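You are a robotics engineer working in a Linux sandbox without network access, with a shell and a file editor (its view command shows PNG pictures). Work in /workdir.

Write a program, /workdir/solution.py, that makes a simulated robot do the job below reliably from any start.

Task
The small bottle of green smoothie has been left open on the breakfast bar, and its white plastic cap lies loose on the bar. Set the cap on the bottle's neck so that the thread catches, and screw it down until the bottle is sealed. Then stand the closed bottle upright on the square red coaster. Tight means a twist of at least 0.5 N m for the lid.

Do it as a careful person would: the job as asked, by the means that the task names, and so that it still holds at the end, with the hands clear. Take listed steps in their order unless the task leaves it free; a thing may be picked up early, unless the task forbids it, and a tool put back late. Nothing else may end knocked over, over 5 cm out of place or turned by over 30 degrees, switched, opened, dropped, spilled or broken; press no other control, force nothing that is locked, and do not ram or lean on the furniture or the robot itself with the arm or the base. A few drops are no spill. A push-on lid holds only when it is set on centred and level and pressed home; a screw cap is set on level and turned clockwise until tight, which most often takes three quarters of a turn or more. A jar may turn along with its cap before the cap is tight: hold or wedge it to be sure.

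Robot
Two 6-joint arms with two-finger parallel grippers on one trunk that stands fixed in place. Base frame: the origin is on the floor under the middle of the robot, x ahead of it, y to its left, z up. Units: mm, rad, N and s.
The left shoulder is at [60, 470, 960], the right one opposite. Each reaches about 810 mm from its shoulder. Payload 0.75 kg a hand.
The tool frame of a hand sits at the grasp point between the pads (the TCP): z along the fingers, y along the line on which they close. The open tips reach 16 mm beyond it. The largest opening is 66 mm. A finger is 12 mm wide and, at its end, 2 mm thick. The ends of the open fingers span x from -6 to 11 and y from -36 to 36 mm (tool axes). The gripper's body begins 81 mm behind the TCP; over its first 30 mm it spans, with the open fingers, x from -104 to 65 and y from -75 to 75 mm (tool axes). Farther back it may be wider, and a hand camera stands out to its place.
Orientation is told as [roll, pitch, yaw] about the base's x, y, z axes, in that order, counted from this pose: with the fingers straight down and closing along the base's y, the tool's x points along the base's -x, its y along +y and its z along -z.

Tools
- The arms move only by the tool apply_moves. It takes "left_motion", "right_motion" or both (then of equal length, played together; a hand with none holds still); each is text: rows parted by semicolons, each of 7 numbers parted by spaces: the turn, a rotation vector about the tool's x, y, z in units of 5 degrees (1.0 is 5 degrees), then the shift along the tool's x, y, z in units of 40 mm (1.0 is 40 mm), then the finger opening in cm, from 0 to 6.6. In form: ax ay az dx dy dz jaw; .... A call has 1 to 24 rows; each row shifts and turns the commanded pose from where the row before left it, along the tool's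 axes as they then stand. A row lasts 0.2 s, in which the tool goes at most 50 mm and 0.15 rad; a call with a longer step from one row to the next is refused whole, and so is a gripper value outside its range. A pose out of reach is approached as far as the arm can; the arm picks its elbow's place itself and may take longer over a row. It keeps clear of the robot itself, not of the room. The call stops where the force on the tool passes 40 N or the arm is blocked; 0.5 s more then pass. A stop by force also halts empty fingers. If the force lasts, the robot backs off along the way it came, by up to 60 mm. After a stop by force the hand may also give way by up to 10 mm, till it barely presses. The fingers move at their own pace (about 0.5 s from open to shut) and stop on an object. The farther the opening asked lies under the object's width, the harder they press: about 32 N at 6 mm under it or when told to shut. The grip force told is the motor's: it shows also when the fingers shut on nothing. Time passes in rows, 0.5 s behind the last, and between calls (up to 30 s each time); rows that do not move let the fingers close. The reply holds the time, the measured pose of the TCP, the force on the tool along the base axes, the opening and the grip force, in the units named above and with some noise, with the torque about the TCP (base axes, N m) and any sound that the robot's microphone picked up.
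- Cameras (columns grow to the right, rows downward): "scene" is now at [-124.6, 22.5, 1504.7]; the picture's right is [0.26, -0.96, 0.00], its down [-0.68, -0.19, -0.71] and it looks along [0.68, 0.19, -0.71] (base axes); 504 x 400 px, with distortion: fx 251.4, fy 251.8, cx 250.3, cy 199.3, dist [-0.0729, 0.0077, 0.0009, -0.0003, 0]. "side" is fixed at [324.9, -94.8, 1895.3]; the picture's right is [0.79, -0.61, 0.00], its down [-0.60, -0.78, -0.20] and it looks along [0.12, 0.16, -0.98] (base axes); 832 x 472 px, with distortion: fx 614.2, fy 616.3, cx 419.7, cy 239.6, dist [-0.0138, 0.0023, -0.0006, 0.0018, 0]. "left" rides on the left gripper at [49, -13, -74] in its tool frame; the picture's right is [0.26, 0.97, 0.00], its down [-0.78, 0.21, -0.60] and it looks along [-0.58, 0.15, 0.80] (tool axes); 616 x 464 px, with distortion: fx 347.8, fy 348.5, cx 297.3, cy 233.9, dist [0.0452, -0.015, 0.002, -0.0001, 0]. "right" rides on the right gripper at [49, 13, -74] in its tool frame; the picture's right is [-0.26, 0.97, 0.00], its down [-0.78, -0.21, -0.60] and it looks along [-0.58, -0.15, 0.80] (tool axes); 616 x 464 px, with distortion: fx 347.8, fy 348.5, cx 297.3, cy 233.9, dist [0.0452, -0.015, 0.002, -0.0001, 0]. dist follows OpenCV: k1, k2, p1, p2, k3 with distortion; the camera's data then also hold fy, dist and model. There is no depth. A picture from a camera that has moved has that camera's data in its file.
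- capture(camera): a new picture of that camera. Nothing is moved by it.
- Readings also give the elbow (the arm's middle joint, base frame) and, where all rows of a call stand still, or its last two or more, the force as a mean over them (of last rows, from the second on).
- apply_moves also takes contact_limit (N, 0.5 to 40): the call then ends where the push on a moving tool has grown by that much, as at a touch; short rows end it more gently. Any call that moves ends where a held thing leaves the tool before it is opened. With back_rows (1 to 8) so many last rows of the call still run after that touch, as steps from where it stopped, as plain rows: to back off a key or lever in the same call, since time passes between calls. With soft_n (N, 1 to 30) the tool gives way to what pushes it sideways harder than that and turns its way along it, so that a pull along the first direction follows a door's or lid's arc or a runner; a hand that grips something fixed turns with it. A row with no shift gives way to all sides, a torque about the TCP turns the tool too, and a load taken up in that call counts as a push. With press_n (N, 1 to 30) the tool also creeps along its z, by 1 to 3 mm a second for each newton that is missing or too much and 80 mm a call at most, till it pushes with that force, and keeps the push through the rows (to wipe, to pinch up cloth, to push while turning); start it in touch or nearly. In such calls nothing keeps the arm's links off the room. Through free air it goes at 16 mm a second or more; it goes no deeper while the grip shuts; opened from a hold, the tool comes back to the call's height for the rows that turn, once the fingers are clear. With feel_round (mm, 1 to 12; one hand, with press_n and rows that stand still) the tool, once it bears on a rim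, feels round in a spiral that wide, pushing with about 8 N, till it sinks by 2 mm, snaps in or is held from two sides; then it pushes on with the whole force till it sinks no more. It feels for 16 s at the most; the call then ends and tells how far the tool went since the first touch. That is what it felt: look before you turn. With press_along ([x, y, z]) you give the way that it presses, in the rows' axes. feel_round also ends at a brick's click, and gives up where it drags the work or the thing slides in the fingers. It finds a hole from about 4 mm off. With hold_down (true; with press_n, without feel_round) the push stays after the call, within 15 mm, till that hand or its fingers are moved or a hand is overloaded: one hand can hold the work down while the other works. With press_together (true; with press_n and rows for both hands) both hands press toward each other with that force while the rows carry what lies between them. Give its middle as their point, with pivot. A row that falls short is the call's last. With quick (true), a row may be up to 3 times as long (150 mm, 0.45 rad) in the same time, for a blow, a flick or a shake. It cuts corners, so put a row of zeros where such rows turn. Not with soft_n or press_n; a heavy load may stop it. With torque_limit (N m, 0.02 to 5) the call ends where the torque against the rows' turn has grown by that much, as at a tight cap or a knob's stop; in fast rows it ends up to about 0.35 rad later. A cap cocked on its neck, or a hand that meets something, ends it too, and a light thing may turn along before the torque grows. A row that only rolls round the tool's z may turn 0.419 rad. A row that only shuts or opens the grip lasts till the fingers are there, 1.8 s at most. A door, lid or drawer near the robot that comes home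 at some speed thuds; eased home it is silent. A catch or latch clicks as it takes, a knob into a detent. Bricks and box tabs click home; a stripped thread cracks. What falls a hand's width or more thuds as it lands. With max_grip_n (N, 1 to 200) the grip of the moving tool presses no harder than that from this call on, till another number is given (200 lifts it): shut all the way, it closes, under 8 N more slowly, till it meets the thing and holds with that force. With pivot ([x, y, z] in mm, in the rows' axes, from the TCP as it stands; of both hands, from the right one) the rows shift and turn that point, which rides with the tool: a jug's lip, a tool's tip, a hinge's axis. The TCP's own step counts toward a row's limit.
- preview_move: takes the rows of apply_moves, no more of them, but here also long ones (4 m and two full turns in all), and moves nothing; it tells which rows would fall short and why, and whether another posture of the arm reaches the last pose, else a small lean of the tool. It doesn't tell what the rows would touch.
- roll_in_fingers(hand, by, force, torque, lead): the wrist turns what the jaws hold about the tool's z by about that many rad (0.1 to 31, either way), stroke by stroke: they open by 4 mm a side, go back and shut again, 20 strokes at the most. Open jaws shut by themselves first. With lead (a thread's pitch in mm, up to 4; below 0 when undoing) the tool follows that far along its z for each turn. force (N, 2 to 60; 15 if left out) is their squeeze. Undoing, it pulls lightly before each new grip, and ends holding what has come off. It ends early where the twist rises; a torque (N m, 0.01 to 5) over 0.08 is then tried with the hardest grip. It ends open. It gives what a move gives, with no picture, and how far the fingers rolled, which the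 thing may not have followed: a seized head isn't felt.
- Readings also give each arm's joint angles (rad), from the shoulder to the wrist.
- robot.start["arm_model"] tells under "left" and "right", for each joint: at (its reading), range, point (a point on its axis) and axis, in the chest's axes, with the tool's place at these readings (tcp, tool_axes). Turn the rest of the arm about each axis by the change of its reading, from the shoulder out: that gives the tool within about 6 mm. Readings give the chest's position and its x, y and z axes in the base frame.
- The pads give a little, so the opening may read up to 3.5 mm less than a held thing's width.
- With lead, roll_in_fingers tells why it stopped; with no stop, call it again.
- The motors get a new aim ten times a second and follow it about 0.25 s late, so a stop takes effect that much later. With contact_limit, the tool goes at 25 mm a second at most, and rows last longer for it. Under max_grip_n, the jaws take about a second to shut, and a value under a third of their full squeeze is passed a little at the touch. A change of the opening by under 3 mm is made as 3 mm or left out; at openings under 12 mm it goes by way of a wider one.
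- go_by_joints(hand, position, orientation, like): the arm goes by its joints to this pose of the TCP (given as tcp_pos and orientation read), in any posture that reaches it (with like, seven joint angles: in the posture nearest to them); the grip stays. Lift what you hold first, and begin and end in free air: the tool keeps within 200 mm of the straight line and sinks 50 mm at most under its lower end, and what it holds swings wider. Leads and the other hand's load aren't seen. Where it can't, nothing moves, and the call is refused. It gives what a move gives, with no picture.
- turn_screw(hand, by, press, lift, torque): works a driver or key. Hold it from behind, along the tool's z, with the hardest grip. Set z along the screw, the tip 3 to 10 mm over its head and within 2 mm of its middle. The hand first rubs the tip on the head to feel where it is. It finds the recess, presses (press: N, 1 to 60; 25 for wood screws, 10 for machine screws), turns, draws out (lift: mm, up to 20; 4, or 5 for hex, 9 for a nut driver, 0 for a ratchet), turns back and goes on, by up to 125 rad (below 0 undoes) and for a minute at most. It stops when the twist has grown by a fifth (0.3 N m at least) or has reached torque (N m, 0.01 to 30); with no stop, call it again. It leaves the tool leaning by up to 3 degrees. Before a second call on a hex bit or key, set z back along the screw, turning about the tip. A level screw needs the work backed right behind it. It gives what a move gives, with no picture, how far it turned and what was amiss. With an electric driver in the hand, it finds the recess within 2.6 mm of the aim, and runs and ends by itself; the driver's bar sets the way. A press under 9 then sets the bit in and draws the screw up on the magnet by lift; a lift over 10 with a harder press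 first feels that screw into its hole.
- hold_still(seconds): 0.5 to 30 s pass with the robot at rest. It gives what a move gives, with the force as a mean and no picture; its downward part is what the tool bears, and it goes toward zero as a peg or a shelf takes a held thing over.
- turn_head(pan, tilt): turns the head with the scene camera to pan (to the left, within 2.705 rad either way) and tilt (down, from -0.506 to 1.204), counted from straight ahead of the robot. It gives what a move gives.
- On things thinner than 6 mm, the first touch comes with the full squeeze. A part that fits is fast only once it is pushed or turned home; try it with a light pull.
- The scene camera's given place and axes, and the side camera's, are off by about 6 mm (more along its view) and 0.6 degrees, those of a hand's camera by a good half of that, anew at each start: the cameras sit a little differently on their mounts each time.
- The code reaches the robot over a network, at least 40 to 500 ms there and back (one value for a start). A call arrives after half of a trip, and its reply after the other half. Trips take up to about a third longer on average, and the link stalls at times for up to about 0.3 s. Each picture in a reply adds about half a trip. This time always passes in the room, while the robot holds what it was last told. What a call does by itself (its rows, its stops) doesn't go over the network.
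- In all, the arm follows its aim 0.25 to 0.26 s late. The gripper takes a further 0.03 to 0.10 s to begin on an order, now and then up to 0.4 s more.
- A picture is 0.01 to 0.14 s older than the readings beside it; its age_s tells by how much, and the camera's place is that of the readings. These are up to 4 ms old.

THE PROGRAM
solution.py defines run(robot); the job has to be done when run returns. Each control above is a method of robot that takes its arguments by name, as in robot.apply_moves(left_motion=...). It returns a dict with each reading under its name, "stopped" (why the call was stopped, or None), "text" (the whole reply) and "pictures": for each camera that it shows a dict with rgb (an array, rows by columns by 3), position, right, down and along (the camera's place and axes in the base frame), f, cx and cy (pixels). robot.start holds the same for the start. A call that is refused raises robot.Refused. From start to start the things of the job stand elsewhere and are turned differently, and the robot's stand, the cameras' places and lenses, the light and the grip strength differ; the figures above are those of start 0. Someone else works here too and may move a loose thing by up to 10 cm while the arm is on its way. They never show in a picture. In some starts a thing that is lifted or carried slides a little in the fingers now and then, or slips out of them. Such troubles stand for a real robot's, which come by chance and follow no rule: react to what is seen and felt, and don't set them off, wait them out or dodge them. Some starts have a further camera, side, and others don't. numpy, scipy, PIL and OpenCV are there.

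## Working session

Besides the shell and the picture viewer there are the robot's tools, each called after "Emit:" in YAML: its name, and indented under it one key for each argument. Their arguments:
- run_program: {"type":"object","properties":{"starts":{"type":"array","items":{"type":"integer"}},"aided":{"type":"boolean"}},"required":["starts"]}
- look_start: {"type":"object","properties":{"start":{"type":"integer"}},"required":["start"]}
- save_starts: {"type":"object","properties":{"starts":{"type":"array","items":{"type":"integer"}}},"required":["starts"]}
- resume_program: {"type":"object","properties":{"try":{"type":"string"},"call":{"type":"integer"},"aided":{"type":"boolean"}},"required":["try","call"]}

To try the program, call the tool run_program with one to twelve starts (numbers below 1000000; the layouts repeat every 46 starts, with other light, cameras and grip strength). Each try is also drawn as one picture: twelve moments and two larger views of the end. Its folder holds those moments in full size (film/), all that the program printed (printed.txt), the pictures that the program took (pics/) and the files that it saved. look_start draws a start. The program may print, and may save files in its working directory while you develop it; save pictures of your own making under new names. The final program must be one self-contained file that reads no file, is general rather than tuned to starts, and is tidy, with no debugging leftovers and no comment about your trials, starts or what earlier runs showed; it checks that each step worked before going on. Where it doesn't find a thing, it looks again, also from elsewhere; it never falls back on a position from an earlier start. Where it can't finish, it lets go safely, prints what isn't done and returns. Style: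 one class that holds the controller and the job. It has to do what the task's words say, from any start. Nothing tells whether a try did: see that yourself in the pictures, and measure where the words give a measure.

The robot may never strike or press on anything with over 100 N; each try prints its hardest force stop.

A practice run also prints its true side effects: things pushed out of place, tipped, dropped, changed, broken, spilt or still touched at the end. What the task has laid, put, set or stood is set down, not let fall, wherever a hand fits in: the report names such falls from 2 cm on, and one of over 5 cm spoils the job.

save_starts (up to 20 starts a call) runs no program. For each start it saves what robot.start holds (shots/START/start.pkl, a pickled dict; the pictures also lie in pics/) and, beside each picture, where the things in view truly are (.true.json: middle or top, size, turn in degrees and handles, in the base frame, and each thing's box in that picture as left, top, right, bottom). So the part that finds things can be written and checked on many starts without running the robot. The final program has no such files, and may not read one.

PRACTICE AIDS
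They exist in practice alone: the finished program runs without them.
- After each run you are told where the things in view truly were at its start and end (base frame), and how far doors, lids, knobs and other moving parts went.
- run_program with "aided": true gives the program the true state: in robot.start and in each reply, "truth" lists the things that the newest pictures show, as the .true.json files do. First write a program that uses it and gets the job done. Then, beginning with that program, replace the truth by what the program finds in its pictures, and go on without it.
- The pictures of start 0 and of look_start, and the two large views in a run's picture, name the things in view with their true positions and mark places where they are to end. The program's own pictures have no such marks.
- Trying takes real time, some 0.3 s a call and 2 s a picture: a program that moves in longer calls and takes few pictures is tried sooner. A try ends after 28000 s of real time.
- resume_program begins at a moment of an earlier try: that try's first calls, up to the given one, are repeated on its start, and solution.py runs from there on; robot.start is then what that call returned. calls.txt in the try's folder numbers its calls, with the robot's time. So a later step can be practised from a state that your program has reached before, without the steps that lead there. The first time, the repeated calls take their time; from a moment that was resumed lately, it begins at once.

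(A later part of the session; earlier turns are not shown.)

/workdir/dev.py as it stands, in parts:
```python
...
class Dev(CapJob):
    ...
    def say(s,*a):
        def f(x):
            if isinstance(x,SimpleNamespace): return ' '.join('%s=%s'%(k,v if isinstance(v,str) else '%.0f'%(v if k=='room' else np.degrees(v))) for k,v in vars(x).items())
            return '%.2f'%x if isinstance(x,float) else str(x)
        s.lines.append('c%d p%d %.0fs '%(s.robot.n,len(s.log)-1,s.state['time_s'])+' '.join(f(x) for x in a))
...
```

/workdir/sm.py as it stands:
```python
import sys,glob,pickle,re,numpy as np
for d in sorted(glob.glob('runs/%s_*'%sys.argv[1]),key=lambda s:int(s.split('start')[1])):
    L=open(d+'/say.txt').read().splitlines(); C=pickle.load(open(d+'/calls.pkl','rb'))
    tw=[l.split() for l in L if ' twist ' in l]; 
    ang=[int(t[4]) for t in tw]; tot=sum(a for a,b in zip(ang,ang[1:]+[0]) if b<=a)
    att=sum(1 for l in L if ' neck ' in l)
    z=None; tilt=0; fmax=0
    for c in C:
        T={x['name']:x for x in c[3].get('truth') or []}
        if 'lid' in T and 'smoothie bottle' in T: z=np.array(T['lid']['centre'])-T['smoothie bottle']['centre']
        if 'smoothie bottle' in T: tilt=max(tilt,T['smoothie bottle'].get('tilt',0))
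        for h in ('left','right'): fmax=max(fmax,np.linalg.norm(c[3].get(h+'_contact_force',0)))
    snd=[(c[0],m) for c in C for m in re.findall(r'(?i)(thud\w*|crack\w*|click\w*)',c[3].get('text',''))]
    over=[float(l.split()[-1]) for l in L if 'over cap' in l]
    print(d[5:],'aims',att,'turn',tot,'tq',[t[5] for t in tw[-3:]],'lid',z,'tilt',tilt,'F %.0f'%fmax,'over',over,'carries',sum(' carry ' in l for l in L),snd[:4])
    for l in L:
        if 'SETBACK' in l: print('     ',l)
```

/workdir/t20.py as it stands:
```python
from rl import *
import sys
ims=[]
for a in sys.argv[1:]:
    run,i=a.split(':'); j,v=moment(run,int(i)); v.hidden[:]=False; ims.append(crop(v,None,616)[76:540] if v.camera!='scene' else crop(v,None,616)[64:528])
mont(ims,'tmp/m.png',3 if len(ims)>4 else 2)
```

```bash
cd /workdir; python3 sm.py 024 | cut -c1-200; for s in 57 59; do echo; grep -A28 INJECT runs/024_start$s/say.txt | cut -c1-170; done
```

```text
024_start25 aims 2 turn 264 tq ['0.57', '0.65', '0.78'] lid [ 0.  1. 70.] tilt 4 F 24 over [2.45, 1.3, 0.93, 1.88, 1.78] carries 5 []
      c50 p17 120s SETBACK the bottle slides in the fingers
      c82 p24 189s SETBACK the bottle slides in the fingers
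      c261 p61 522s SETBACK the cap isn't under the fingers
      c372 p75 784s SETBACK the bottle slides in the fingers
024_start54 aims 0 turn 0 tq [] lid [ 78.  36. -67.] tilt 1 F 27 over [2.29] carries 1 [(103, 'thud')]
      c106 p29 192s SETBACK the cap isn't between the fingers
      c152 p44 355s SETBACK the cap isn't found
      c195 p59 557s SETBACK the cap isn't found
      c238 p74 757s SETBACK the cap isn't found
      c281 p89 952s SETBACK the cap isn't found
024_start55 aims 0 turn 267 tq ['0.68', '0.63', '0.86'] lid [ 0.  0. 70.] tilt 1 F 28 over [2.29, 1.97, 1.67, 1.6] carries 2 []
      c76 p31 119s SETBACK the bottle slides in the fingers
      c123 p35 198s SETBACK the cap isn't between the fingers
024_start57 aims 2 turn 0 tq [] lid [-419. -175.  894.] tilt 145 F 26 over [1.74] carries 1 [(109, 'thud'), (109, 'thud')]
      c123 p30 215s SETBACK the cap isn't between the fingers
      c172 p45 384s SETBACK the bottle isn't found
      c218 p60 586s SETBACK the bottle isn't found
      c263 p75 788s SETBACK the bottle isn't found
024_start59 aims 2 turn 0 tq [] lid [  32.   39. -103.] tilt 34 F 24 over [2.62] carries 1 [(109, 'thud')]
      c120 p31 248s SETBACK the cap isn't between the fingers
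      c168 p46 451s SETBACK the bottle isn't found
      c205 p59 612s SETBACK the cap isn't found
      c250 p74 833s SETBACK the bottle isn't found
024_start60 aims 2 turn 290 tq ['0.60', '0.56', '0.77'] lid [ 0.  0. 70.] tilt 2 F 38 over [2.15, 2.15, 1.92, 1.78, 1.92, 1.71] carries 2 []
      c106 p33 165s SETBACK the left hand was stopped: stopped in row 4 (left hand): the force on the tool passed its limit at 41 N (the readings are from after the stop); the commanded pose is now th
024_start63 aims 2 turn 264 tq ['0.52', '0.62', '0.76'] lid [ 0.  0. 70.] tilt 2 F 27 over [0.23, 1.62, 1.76, 1.55, 1.55] carries 3 []
      c53 p19 113s SETBACK the bottle slides in the fingers
      c124 p35 234s SETBACK the cap isn't under the fingers
024_start64 aims 2 turn 267 tq ['0.58', '0.72', '0.79'] lid [ 0.  0. 70.] tilt 1 F 28 over [1.85, 1.55, 0.56, 1.71, 1.83] carries 4 []
      c34 p13 75s SETBACK the bottle isn't in front of the fingers
      c192 p41 304s SETBACK the cap isn't under the fingers
      c297 p53 471s SETBACK the bottle slides in the fingers

c106 p30 191s INJECT cocked3
c107 p30 192s settle left True 1 [ 0.37 -0.02  0.82] [0.  0.1 0. ] [9.5, -12.6, 7.0]
c108 p30 194s grip left 6.60 66.00 0.10 [ 325.59  139.2  1086.73]
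c109 p30 196s grip left 0.00 15.50 33.10 [ 326.    140.51 1089.04]
c110 p30 197s down 11.8 [ 0.84  0.4  -0.43] [-9.1, 11.6, -2.2] T [-426.   95.  953.] t72 b-961 t90
c111 p30 199s down 9.6 [-0.25 -0.49 -1.93] [3.1, -1.5, 6.7] T [-443.  -66.  949.] t72 b-961 t90
c112 p30 200s down 7.4 [-0.23 -0.29 -1.5 ] [0.5, -2.9, 6.4] T [-454. -167.  948.] t72 b-961 t90
c113 p30 202s down 5.2 [ 0.18 -0.08 -2.  ] [0.1, -2.0, 5.7] T [-458. -211.  945.] t72 b-961 t90
c114 p30 203s down 3.0 [ 0.38  0.11 -0.51] [0.3, 1.1, 3.3] T [-458. -212.  944.] t72 b-961 t90
c115 p30 204s down 0.8 [-0.82  0.33 -1.03] [10.4, -13.8, 5.2] T [-459. -212.  941.] t72 b-961 t90
c116 p30 206s down -1.4 [ 0.31 -0.27 -0.6 ] [-0.5, -2.0, 6.4] T [-458. -213.  940.] t72 b-961 t90
c117 p30 207s down -3.6 [-0.18 -0.17 -1.5 ] [2.0, -2.2, 6.6] T [-458. -212.  937.] t72 b-961 t90
c118 p30 208s down -5.8 [ 0.13 -0.36 -1.3 ] [1.2, -2.6, 7.0] T [-458. -213.  935.] t72 b-961 t90
c119 p30 210s down -8.0 [ 0.03 -0.05 -1.23] [9.2, -11.7, 3.7] T [-458. -213.  933.] t72 b-961 t90
c120 p30 211s down -10.2 [-0.15  0.76 -1.32] [10.1, -13.7, 6.4] T [-458. -212.  930.] t72 b-961 t90
c121 p30 212s down -12.4 [0.56 0.26 0.69] [-7.5, 9.4, -1.0] T [-458. -212.  930.] t72 b-961 t90
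c122 p30 214s down -14.6 [-0.44  0.46 -0.52] [1.7, -0.3, 7.6] T [-459. -212.  927.] t72 b-961 t90
c123 p30 215s SETBACK the cap isn't between the fingers
c124 p30 217s grip left 6.60 66.00 0.10 [ 321.59  135.98 1057.53]
c128 p30 223s settle left True 1 [ 0.13 -0.49 -0.6 ] [0.1 0.2 0.1] [-8.6, 12.7, -10.0]
c129 p30 227s travel left lack 0 [ 220.  540. 1160.] err [ 1.  2. -3.]
c130 p31 227s note scene bottle NOT SEEN  
c130 p31 227s note scene coaster [547.83  52.89]  err [-1.17 -5.11]
c130 p31 227s note scene cap NOT SEEN  
c130 p31 227s map shift [0.01 4.42 0.  ] bar 915.7
c131 p31 234s travel left lack 0 [ 255.  229. 1111.] err [-3. -2.  3.]
c132 p32 234s note left bottle NOT SEEN  
c132 p32 234s note left cap NOT SEEN  
c133 p32 239s travel left lack 0 [ 220.  540. 1160.] err [-1.  2. -1.]

c107 p31 225s INJECT cocked6
c108 p31 227s settle left True 1 [ 0.16 -0.1   0.33] [-0.  -0.   0.3] [9.0, -13.1, 5.2]
c109 p31 229s grip left 6.60 66.10 0.10 [ 328.28  140.26 1083.69]
c110 p31 232s grip left 0.00 0.00 25.10 [ 327.89  139.96 1083.8 ]
c111 p31 233s down 9.1 [-0.49 -0.95 -1.33] [-1.7, 3.9, 0.2] T [ 184.  102. -140.] t180 b0 t0
c112 p31 235s down 6.9 [ 0.13 -0.04  1.09] [8.1, -12.5, 5.5] T [ 184.  102. -140.] t180 b0 t0
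c113 p31 236s down 4.7 [0.12 0.27 1.79] [8.1, -12.6, 6.7] T [ 184.  102. -140.] t180 b0 t0
c114 p31 238s down 2.5 [ 0.01 -0.02  1.89] [10.2, -10.1, 6.8] T [ 184.  102. -140.] t180 b0 t0
c115 p31 240s down 0.3 [-0.39 -0.81 -0.12] [1.2, -0.3, 6.4] T [ 184.  102. -140.] t180 b0 t0
c116 p31 241s down -1.9 [0.51 0.53 0.3 ] [9.1, -13.0, 6.7] T [ 184.  102. -140.] t180 b0 t0
c117 p31 243s down -4.1 [0.41 0.73 2.1 ] [0.1, -1.2, 8.2] T [ 184.  102. -140.] t180 b0 t0
c118 p31 245s down -6.3 [ 0.31 -0.26  2.71] [2.8, -3.1, 10.9] T [ 184.  102. -140.] t180 b0 t0
c119 p31 246s down -8.5 [ 0.21 -0.36  4.91] [-1.3, 1.3, 8.6] T [ 184.  102. -140.] t180 b0 t0
c120 p31 248s SETBACK the cap isn't between the fingers
c121 p31 255s grip left 6.60 5.90 0.10 [ 323.94  135.88 1069.49]
c124 p31 263s settle left True 1 [-0.11  1.17  1.02] [-0.2  0.1  0.2] [2.7, -4.2, -4.5]
c125 p31 267s travel left lack 0 [ 220.  540. 1160.] err [-2.  2. -3.]
c126 p32 267s note scene bottle NOT SEEN  
c126 p32 267s note scene coaster [625.81  67.68]  err [4.81 4.68]
c126 p32 267s note scene cap NOT SEEN  
c126 p32 267s map shift [14.04 -4.48  0.  ] bar 914.4
c127 p32 275s travel left lack 0 [ 256.  228. 1109.] err [-3. -6.  1.]
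c128 p33 275s note left bottle NOT SEEN  
c128 p33 275s note left cap NOT SEEN  
c129 p33 282s travel left lack 0 [ 220.  540. 1160.] err [-3.  2. -2.]
c130 p33 287s travel right lack 0 [ 257.  -45. 1116.] err [-4.  3. -2.]
c131 p34 287s note right bottle NOT SEEN  
c131 p34 287s note right cap NOT SEEN  
c132 p34 294s travel right lack 0 [ 220. -540. 1160.] err [-1.  1.  0.]Traceback (most recent call last):
  File "/workdir/sm.py", line 3, in <module>
    L=open(d+'/say.txt').read().splitlines(); C=pickle.load(open(d+'/calls.pkl','rb'))
      ~~~~^^^^^^^^^^^^^^
FileNotFoundError: [Errno 2] No such file or directory: 'runs/024_start65/say.txt'
```

View /workdir/runs/024_start54/film.png

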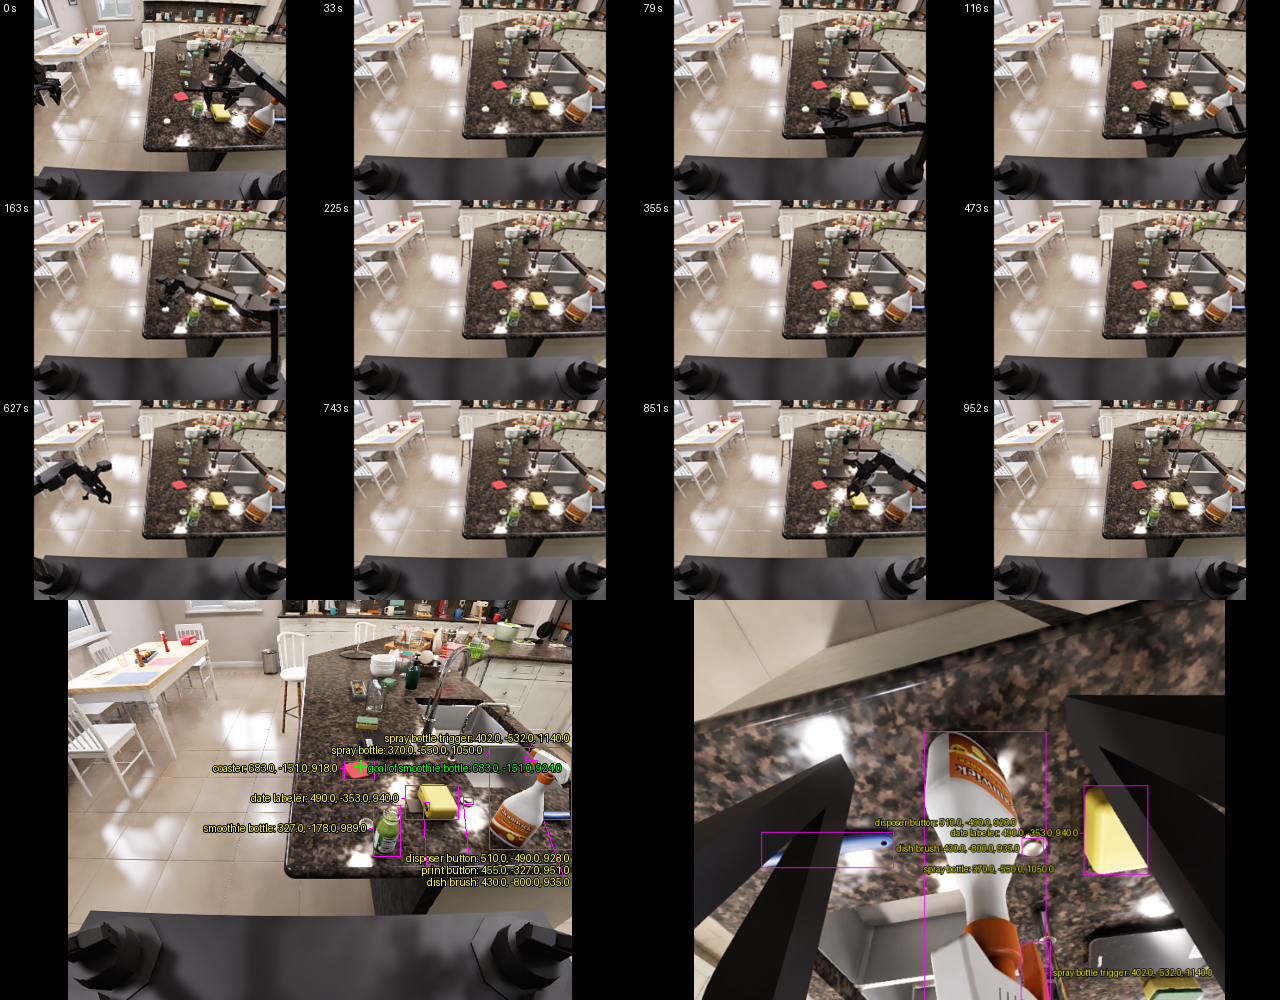

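```bash
cd /workdir && rm -rf runs/024_start65 runs/024_start75; python3 - <<'E'
import pickle
for s in (54,55,57,59):
    C=pickle.load(open(f'runs/024_start{s}/calls.pkl','rb')); last=None
    for n,k,a,o in C:
        for x in o.get('truth') or []:
            if x['name']=='lid' and 100<n<135:
                t=(x['centre'],x.get('tilt'))
                if t!=last: print(s,n,t); last=t
E
grep -v " down \| twist " runs/024_start25/say.txt | grep "slide \|SETBACK\|carry\|over cap\|overflow\|level" | cut -c1-130 | head -70
```

```text
54 101 ([433.0, -42.0, 964.0], 0)
54 102 ([439.0, -136.0, 1121.0], 11)
54 103 ([405.0, -142.0, 922.0], 180)
55 101 ([430.0, 60.0, 922.0], 0)
55 114 ([430.0, 60.0, 924.0], 0)
55 116 ([431.0, 60.0, 934.0], 0)
55 117 ([430.0, 62.0, 948.0], 1)
55 118 ([428.0, 64.0, 961.0], 1)
55 119 ([317.0, 101.0, 1110.0], 1)
55 120 ([318.0, 102.0, 1062.0], 0)
57 101 ([324.0, 138.0, 1096.0], 0)
57 102 ([326.0, 137.0, 1095.0], 0)
57 104 ([324.0, 137.0, 1084.0], 0)
57 106 ([323.0, 137.0, 1082.0], 0)
57 107 ([326.0, 139.0, 1075.0], 0)
57 108 ([329.0, 140.0, 1065.0], 32)
57 109 ([331.0, 144.0, 1057.0], 72)
57 110 ([329.0, 141.0, 1054.0], 72)
57 111 ([328.0, 140.0, 1050.0], 72)
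57 112 ([327.0, 140.0, 1049.0], 72)
57 113 ([328.0, 141.0, 1046.0], 72)
57 114 ([328.0, 141.0, 1045.0], 72)
57 115 ([327.0, 141.0, 1042.0], 72)
57 116 ([328.0, 140.0, 1041.0], 72)
57 117 ([328.0, 141.0, 1038.0], 72)
57 118 ([328.0, 140.0, 1036.0], 72)
57 119 ([328.0, 140.0, 1034.0], 72)
57 120 ([328.0, 141.0, 1031.0], 72)
57 122 ([327.0, 141.0, 1028.0], 72)
57 123 ([327.0, 140.0, 1027.0], 72)
57 124 ([367.0, 178.0, 922.0], 180)
59 101 ([430.0, 209.0, 966.0], 0)
59 102 ([320.0, 134.0, 1101.0], 1)
59 103 ([318.0, 132.0, 1094.0], 0)
59 105 ([320.0, 131.0, 1082.0], 0)
59 107 ([320.0, 133.0, 1080.0], 0)
59 108 ([324.0, 136.0, 1073.0], 0)
59 109 ([503.0, 234.0, 922.0], 180)
c27 p11 65s carry [310. 165.] room=18 hand=right take=0 put=38
c48 p16 118s slide -0.50 0.96 T [ -98.  175. -148.] t0 b8 t1
c50 p17 120s slide 14.00 0.85 T [ -98.  175. -141.] t0 b1 t2
c50 p17 120s SETBACK the bottle slides in the fingers
c60 p17 143s overflow right [-0.74  0.    0.    0.    0.   -0.21]
c61 p18 143s carry [310. 165.] room=18 hand=right take=-7 put=38
c80 p23 186s slide -0.50 0.98 T [-102.  173. -145.] t0 b5 t1
c82 p24 189s slide 18.00 0.87 T [-103.  173. -140.] t0 b0 t1
c82 p24 189s SETBACK the bottle slides in the fingers
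c94 p25 213s carry [310. 165.] room=18 hand=right take=0 put=38
c113 p30 257s slide -0.50 0.98 T [-105.  170. -143.] t0 b3 t1
c115 p31 259s slide 0.00 0.96 T [-106.  171. -153.] t0 b13 t2
c117 p32 262s slide 0.00 0.96 T [ -86.  165. -156.] t0 b16 t2
c119 p33 265s slide 0.00 0.93 T [ -69.  158. -158.] t0 b18 t2
c121 p34 268s slide 0.00 0.91 T [ -48.  150. -159.] t0 b19 t1
c123 p35 270s slide 0.00 0.89 T [ -31.  144. -158.] t0 b18 t1
c125 p36 273s slide -0.50 0.88 T [ -12.  137. -160.] t0 b20 t1
c127 p37 276s slide 0.00 0.88 T [   7.  130. -160.] t0 b20 t1
c129 p38 278s slide 0.00 0.88 T [  26.  123. -158.] t0 b18 t1
c131 p39 281s slide 0.00 0.85 T [  34.  106. -165.] t0 b25 t0
c133 p40 283s slide 0.00 0.88 T [  42.   90. -161.] t0 b21 t0
c135 p41 286s slide 0.50 0.85 T [  51.   74. -159.] t0 b19 t0
c137 p42 288s slide 0.00 0.88 T [  59.   56. -159.] t0 b19 t1
c139 p43 291s slide 0.00 0.87 T [  67.   42. -158.] t0 b18 t1
c141 p44 293s slide 0.00 0.87 T [  75.   23. -159.] t0 b19 t0
c143 p45 296s slide 5.00 0.86 T [  85.    7. -156.] t0 b16 t2
c145 p46 298s slide 5.00 0.83 T [  92.   -8. -159.] t0 b19 t2
c147 p47 301s slide 5.00 0.85 T [ 100.  -24. -160.] t0 b20 t2
c149 p48 303s slide 5.00 0.86 T [ 109.  -41. -158.] t0 b18 t2
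c151 p49 306s slide 4.50 0.83 T [ 117.  -58. -159.] t0 b19 t2
c153 p50 308s slide 5.00 0.85 T [ 117.  -58. -159.] t0 b19 t2
c179 p53 360s over cap [-0.35  0.38] 2.45
c242 p60 480s over cap [-2.35  2.42] 1.30
c261 p61 522s over cap [-3.68  5.06] 0.93
c261 p61 522s SETBACK the cap isn't under the fingers
c273 p61 551s overflow right [-0.42  0.    0.    0.    0.    0.  ]
c293 p66 604s over cap [0.4  2.48] 1.88
c313 p67 654s over cap [1.51 0.21] 1.78
c342 p68 722s carry [574.83  56.38] room=18 hand=left take=-7 put=-7
c368 p73 778s slide -1.00 0.74 T [ 1. -1. -3.] t1 b14 t1
c370 p74 781s slide -1.00 0.76 T [ 0.  0. -3.] t1 b15 t1
c372 p75 784s slide -4.00 0.27 T [ 0.  0. -3.] t0 b0 t0
c372 p75 784s SETBACK the bottle slides in the fingers
c374 p75 789s overflow left [ 0.   0.   0.   0.   0.  -0.6]
c375 p75 791s overflow left [ 0.    0.    0.    0.7   0.   -1.23]
c387 p77 823s carry [575.75  56.18] room=18 hand=left take=-7 put=-7
c409 p82 874s slide -0.50 0.96 T [ 0.  0. -2.] t1 b14 t1
c411 p83 877s slide 0.00 0.95 T [ 1.  0. -3.] t1 b17 t1
c413 p84 880s slide -0.50 0.99 T [ 1.  0. -3.] t1 b18 t1
c415 p85 884s slide 0.00 0.96 T [ 1. -1. -3.] t1 b17 t1
c417 p86 887s slide -0.50 0.95 T [ 0. -1. -2.] t1 b17 t1
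c419 p87 890s slide 0.00 0.98 T [ 0.  0. -3.] t0 b18 t0
c421 p88 894s slide 0.00 0.96 T [ 0. -1. -2.] t0 b17 t0
c423 p89 897s slide -0.50 0.94 T [ 0.  0. -3.] t0 b17 t0
c425 p90 900s slide -0.50 0.93 T [ 0.  0. -3.] t0 b18 t0
c427 p91 903s slide -0.50 0.95 T [ 0.  0. -3.] t0 b17 t0
c429 p92 906s slide 0.00 0.94 T [ 1.  0. -3.] t0 b16 t0
c431 p93 910s slide 0.00 0.92 T [ 0.  0. -3.] t0 b17 t0
c433 p94 913s slide -0.50 0.92 T [ 0. -1. -3.] t0 b19 t0
c435 p95 916s slide 0.00 0.93 T [ 0.  0. -3.] t0 b17 t0
c437 p96 919s slide -1.00 0.79 T [ 0.  0. -3.] t0 b16 t0
c439 p97 922s slide -0.50 0.78 T [ 0.  0. -3.] t0 b16 t0
c441 p98 926s slide -0.50 0.79 T [ 1. -1. -3.] t1 b17 t1
```

```bash
cd /workdir && grep -h "over cap" runs/024_start25/say.txt runs/024_start64/say.txt; grep -c overflow runs/024_start*/say.txt; grep -h eased runs/024_start*/say.txt | awk '{printf "%s ",$5}'; python3 t20.py 024_start25:60 024_start25:61 024_start64:41 024_start54:31 024_start54:33 024_start54:35
```

```text
c179 p53 360s over cap [-0.35  0.38] 2.45
c242 p60 480s over cap [-2.35  2.42] 1.30
c261 p61 522s over cap [-3.68  5.06] 0.93
c293 p66 604s over cap [0.4  2.48] 1.88
c313 p67 654s over cap [1.51 0.21] 1.78
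c110 p33 175s over cap [-0.22  0.47] 1.85
c168 p40 264s over cap [ 0.74 -0.1 ] 1.55
c192 p41 304s over cap [-0.76 -0.28] 0.56
c224 p46 361s over cap [2.63 0.08] 1.71
c248 p47 400s over cap [ 1.92 -0.51] 1.83
runs/024_start25/say.txt:4
runs/024_start54/say.txt:3
runs/024_start55/say.txt:6
runs/024_start57/say.txt:2
runs/024_start59/say.txt:3
runs/024_start60/say.txt:9
runs/024_start63/say.txt:1
runs/024_start64/say.txt:6
runs/024_start67/say.txt:1
runs/024_start68/say.txt:5
0.07 0.07 0.27 0.05 0.11 0.32 0.07 0.01 0.08 0.24 -0.04 0.05 0.33 0.05 0.10 0.41 0.06 0.08 0.08 0.28 0.08 0.10 0.21 
```

View /workdir/tmp/m.png

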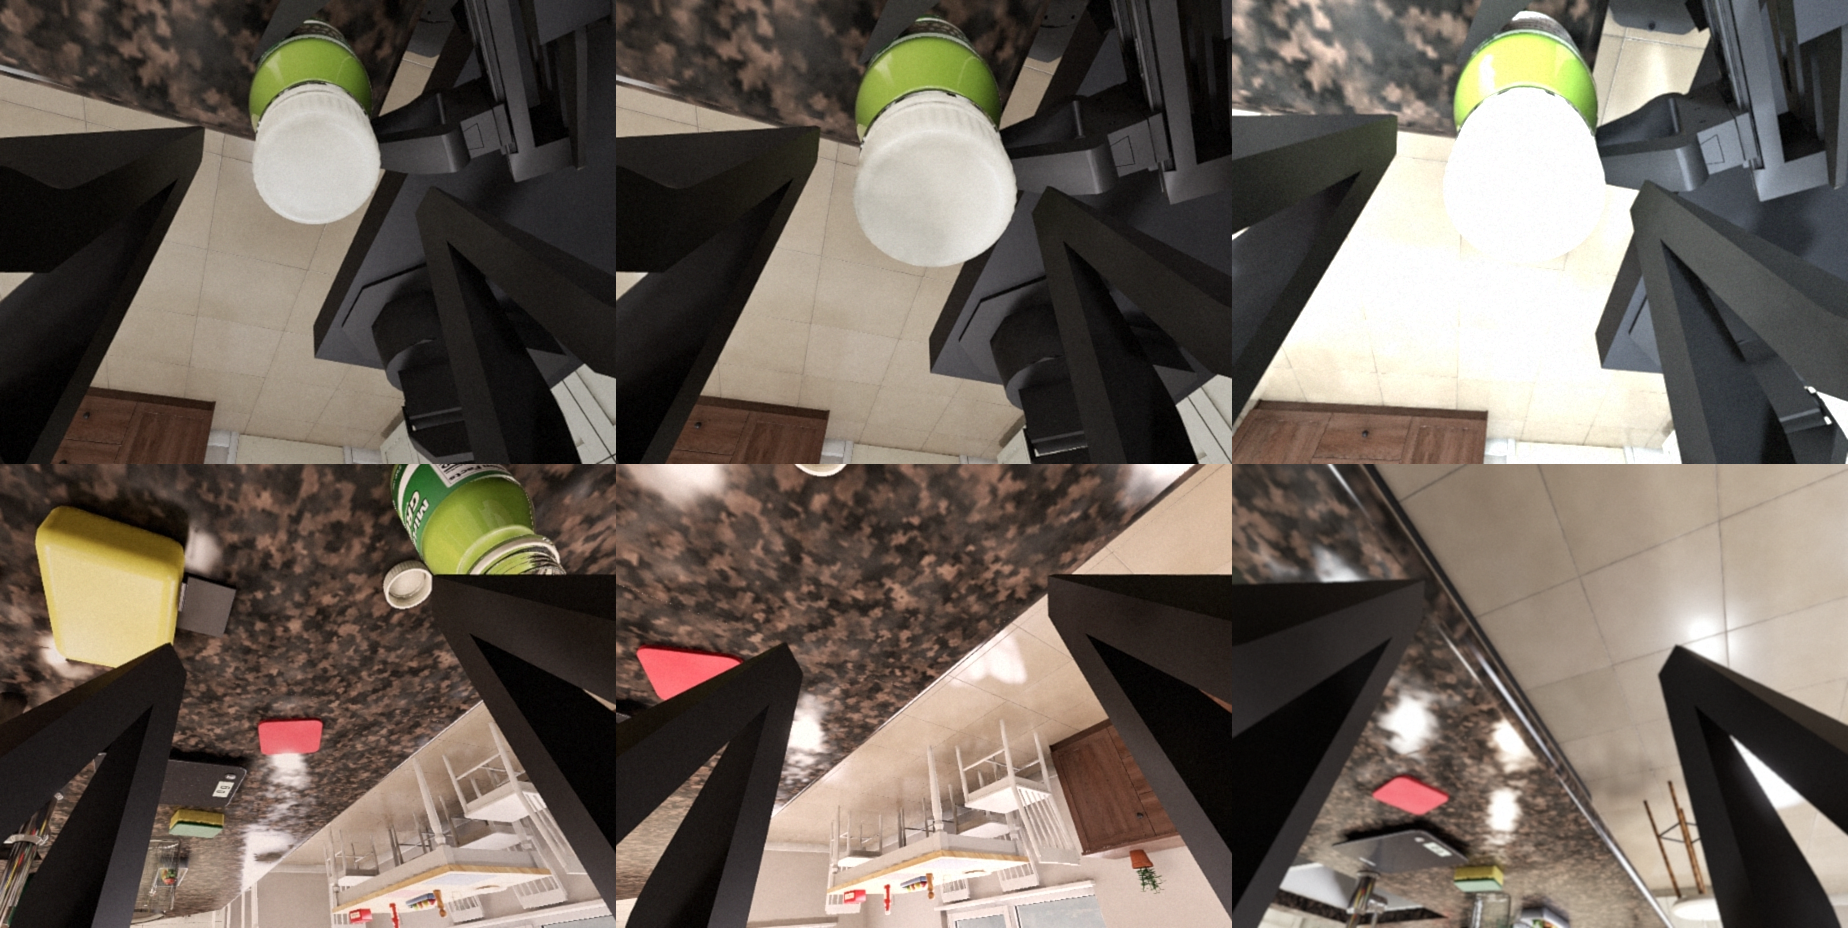

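```bash
cd /workdir && for d in runs/023_start1[789] runs/023_start2[01] runs/024_start*; do python3 - $d <<'E'
import sys,os,glob,time,pickle
d=sys.argv[1]; P=sorted(glob.glob(d+'/pics/*.png'),key=os.path.getmtime); t=[os.path.getmtime(p) for p in P]
print(d,len(P),time.strftime('%H:%M',time.gmtime(t[0])),time.strftime('%H:%M',time.gmtime(t[-1])),time.strftime('%H:%M',time.gmtime(os.path.getmtime(d+'/say.txt'))))
E
done; cat prof.py | head -20; du -sh runs; df -h . | tail -1
```

```text
runs/023_start17 64 00:00 00:00 20:04
runs/023_start18 71 00:00 00:00 20:01
runs/023_start19 62 00:00 00:00 20:03
runs/023_start20 79 00:00 00:00 20:08
runs/023_start21 70 00:00 00:00 20:05
runs/024_start25 104 00:00 00:00 22:17
runs/024_start54 94 00:00 00:00 22:42
runs/024_start55 78 00:00 00:00 21:57
runs/024_start57 92 00:00 00:00 22:41
runs/024_start59 87 00:00 00:00 22:04
runs/024_start60 74 00:00 00:00 21:57
runs/024_start63 77 00:00 00:00 22:06
runs/024_start64 85 00:00 00:00 22:04
runs/024_start67 92 00:00 00:00 22:14
runs/024_start68 73 00:00 00:00 21:55
from ana import *
E=pickle.load(open('runs/005_start0/E.pkl','rb'))
ims=[]
for e in [e for e in E if e['cam']=='right'][2:6]:
    c=Cam(e['pic']); c.p=e['pc']; c.R=e['Rc']
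    B=np.array([438.,-52,915]); u=B-c.p; u[2]=0; D=np.linalg.norm(u); u/=D; v=np.array([u[1],-u[0],0]); print(c.p,D)
    s=5; X,Zs=np.meshgrid(np.arange(-40,40,1/s),np.arange(165,-15,-1/s))
    # tangent points of circles of radius |X|
    a=np.abs(X)/D; P=B+(X*np.sqrt(1-a*a))[...,None]*v-(np.abs(X)*a)[...,None]*u+Zs[...,None]*[0,0,1]
    uv=c.proj(P).astype(np.float32); im=cv2.remap(c.rgb,uv[...,0],uv[...,1],cv2.INTER_CUBIC)[...,::-1].copy()
    for z in range(0,165,10):
        y=int((165-z)*s); cv2.line(im,(0,y),(25,y),(0,255,255),1); cv2.line(im,(195,y),(205,y),(0,0,255),1); cv2.putText(im,str(z),(0,y-2),0,0.45,(0,0,255),1)
    for x in(-28,-20,-16,0,16,20,28):
        for y in range(0,900,25): cv2.circle(im,(int((x+40)*s),y),1,(255,0,255),-1)
    ims.append(im)
cv2.imwrite('tmp/m.png',np.hstack(ims))
4.8G	runs
/dev/vda        252G  7.5G   74G  10% /
```

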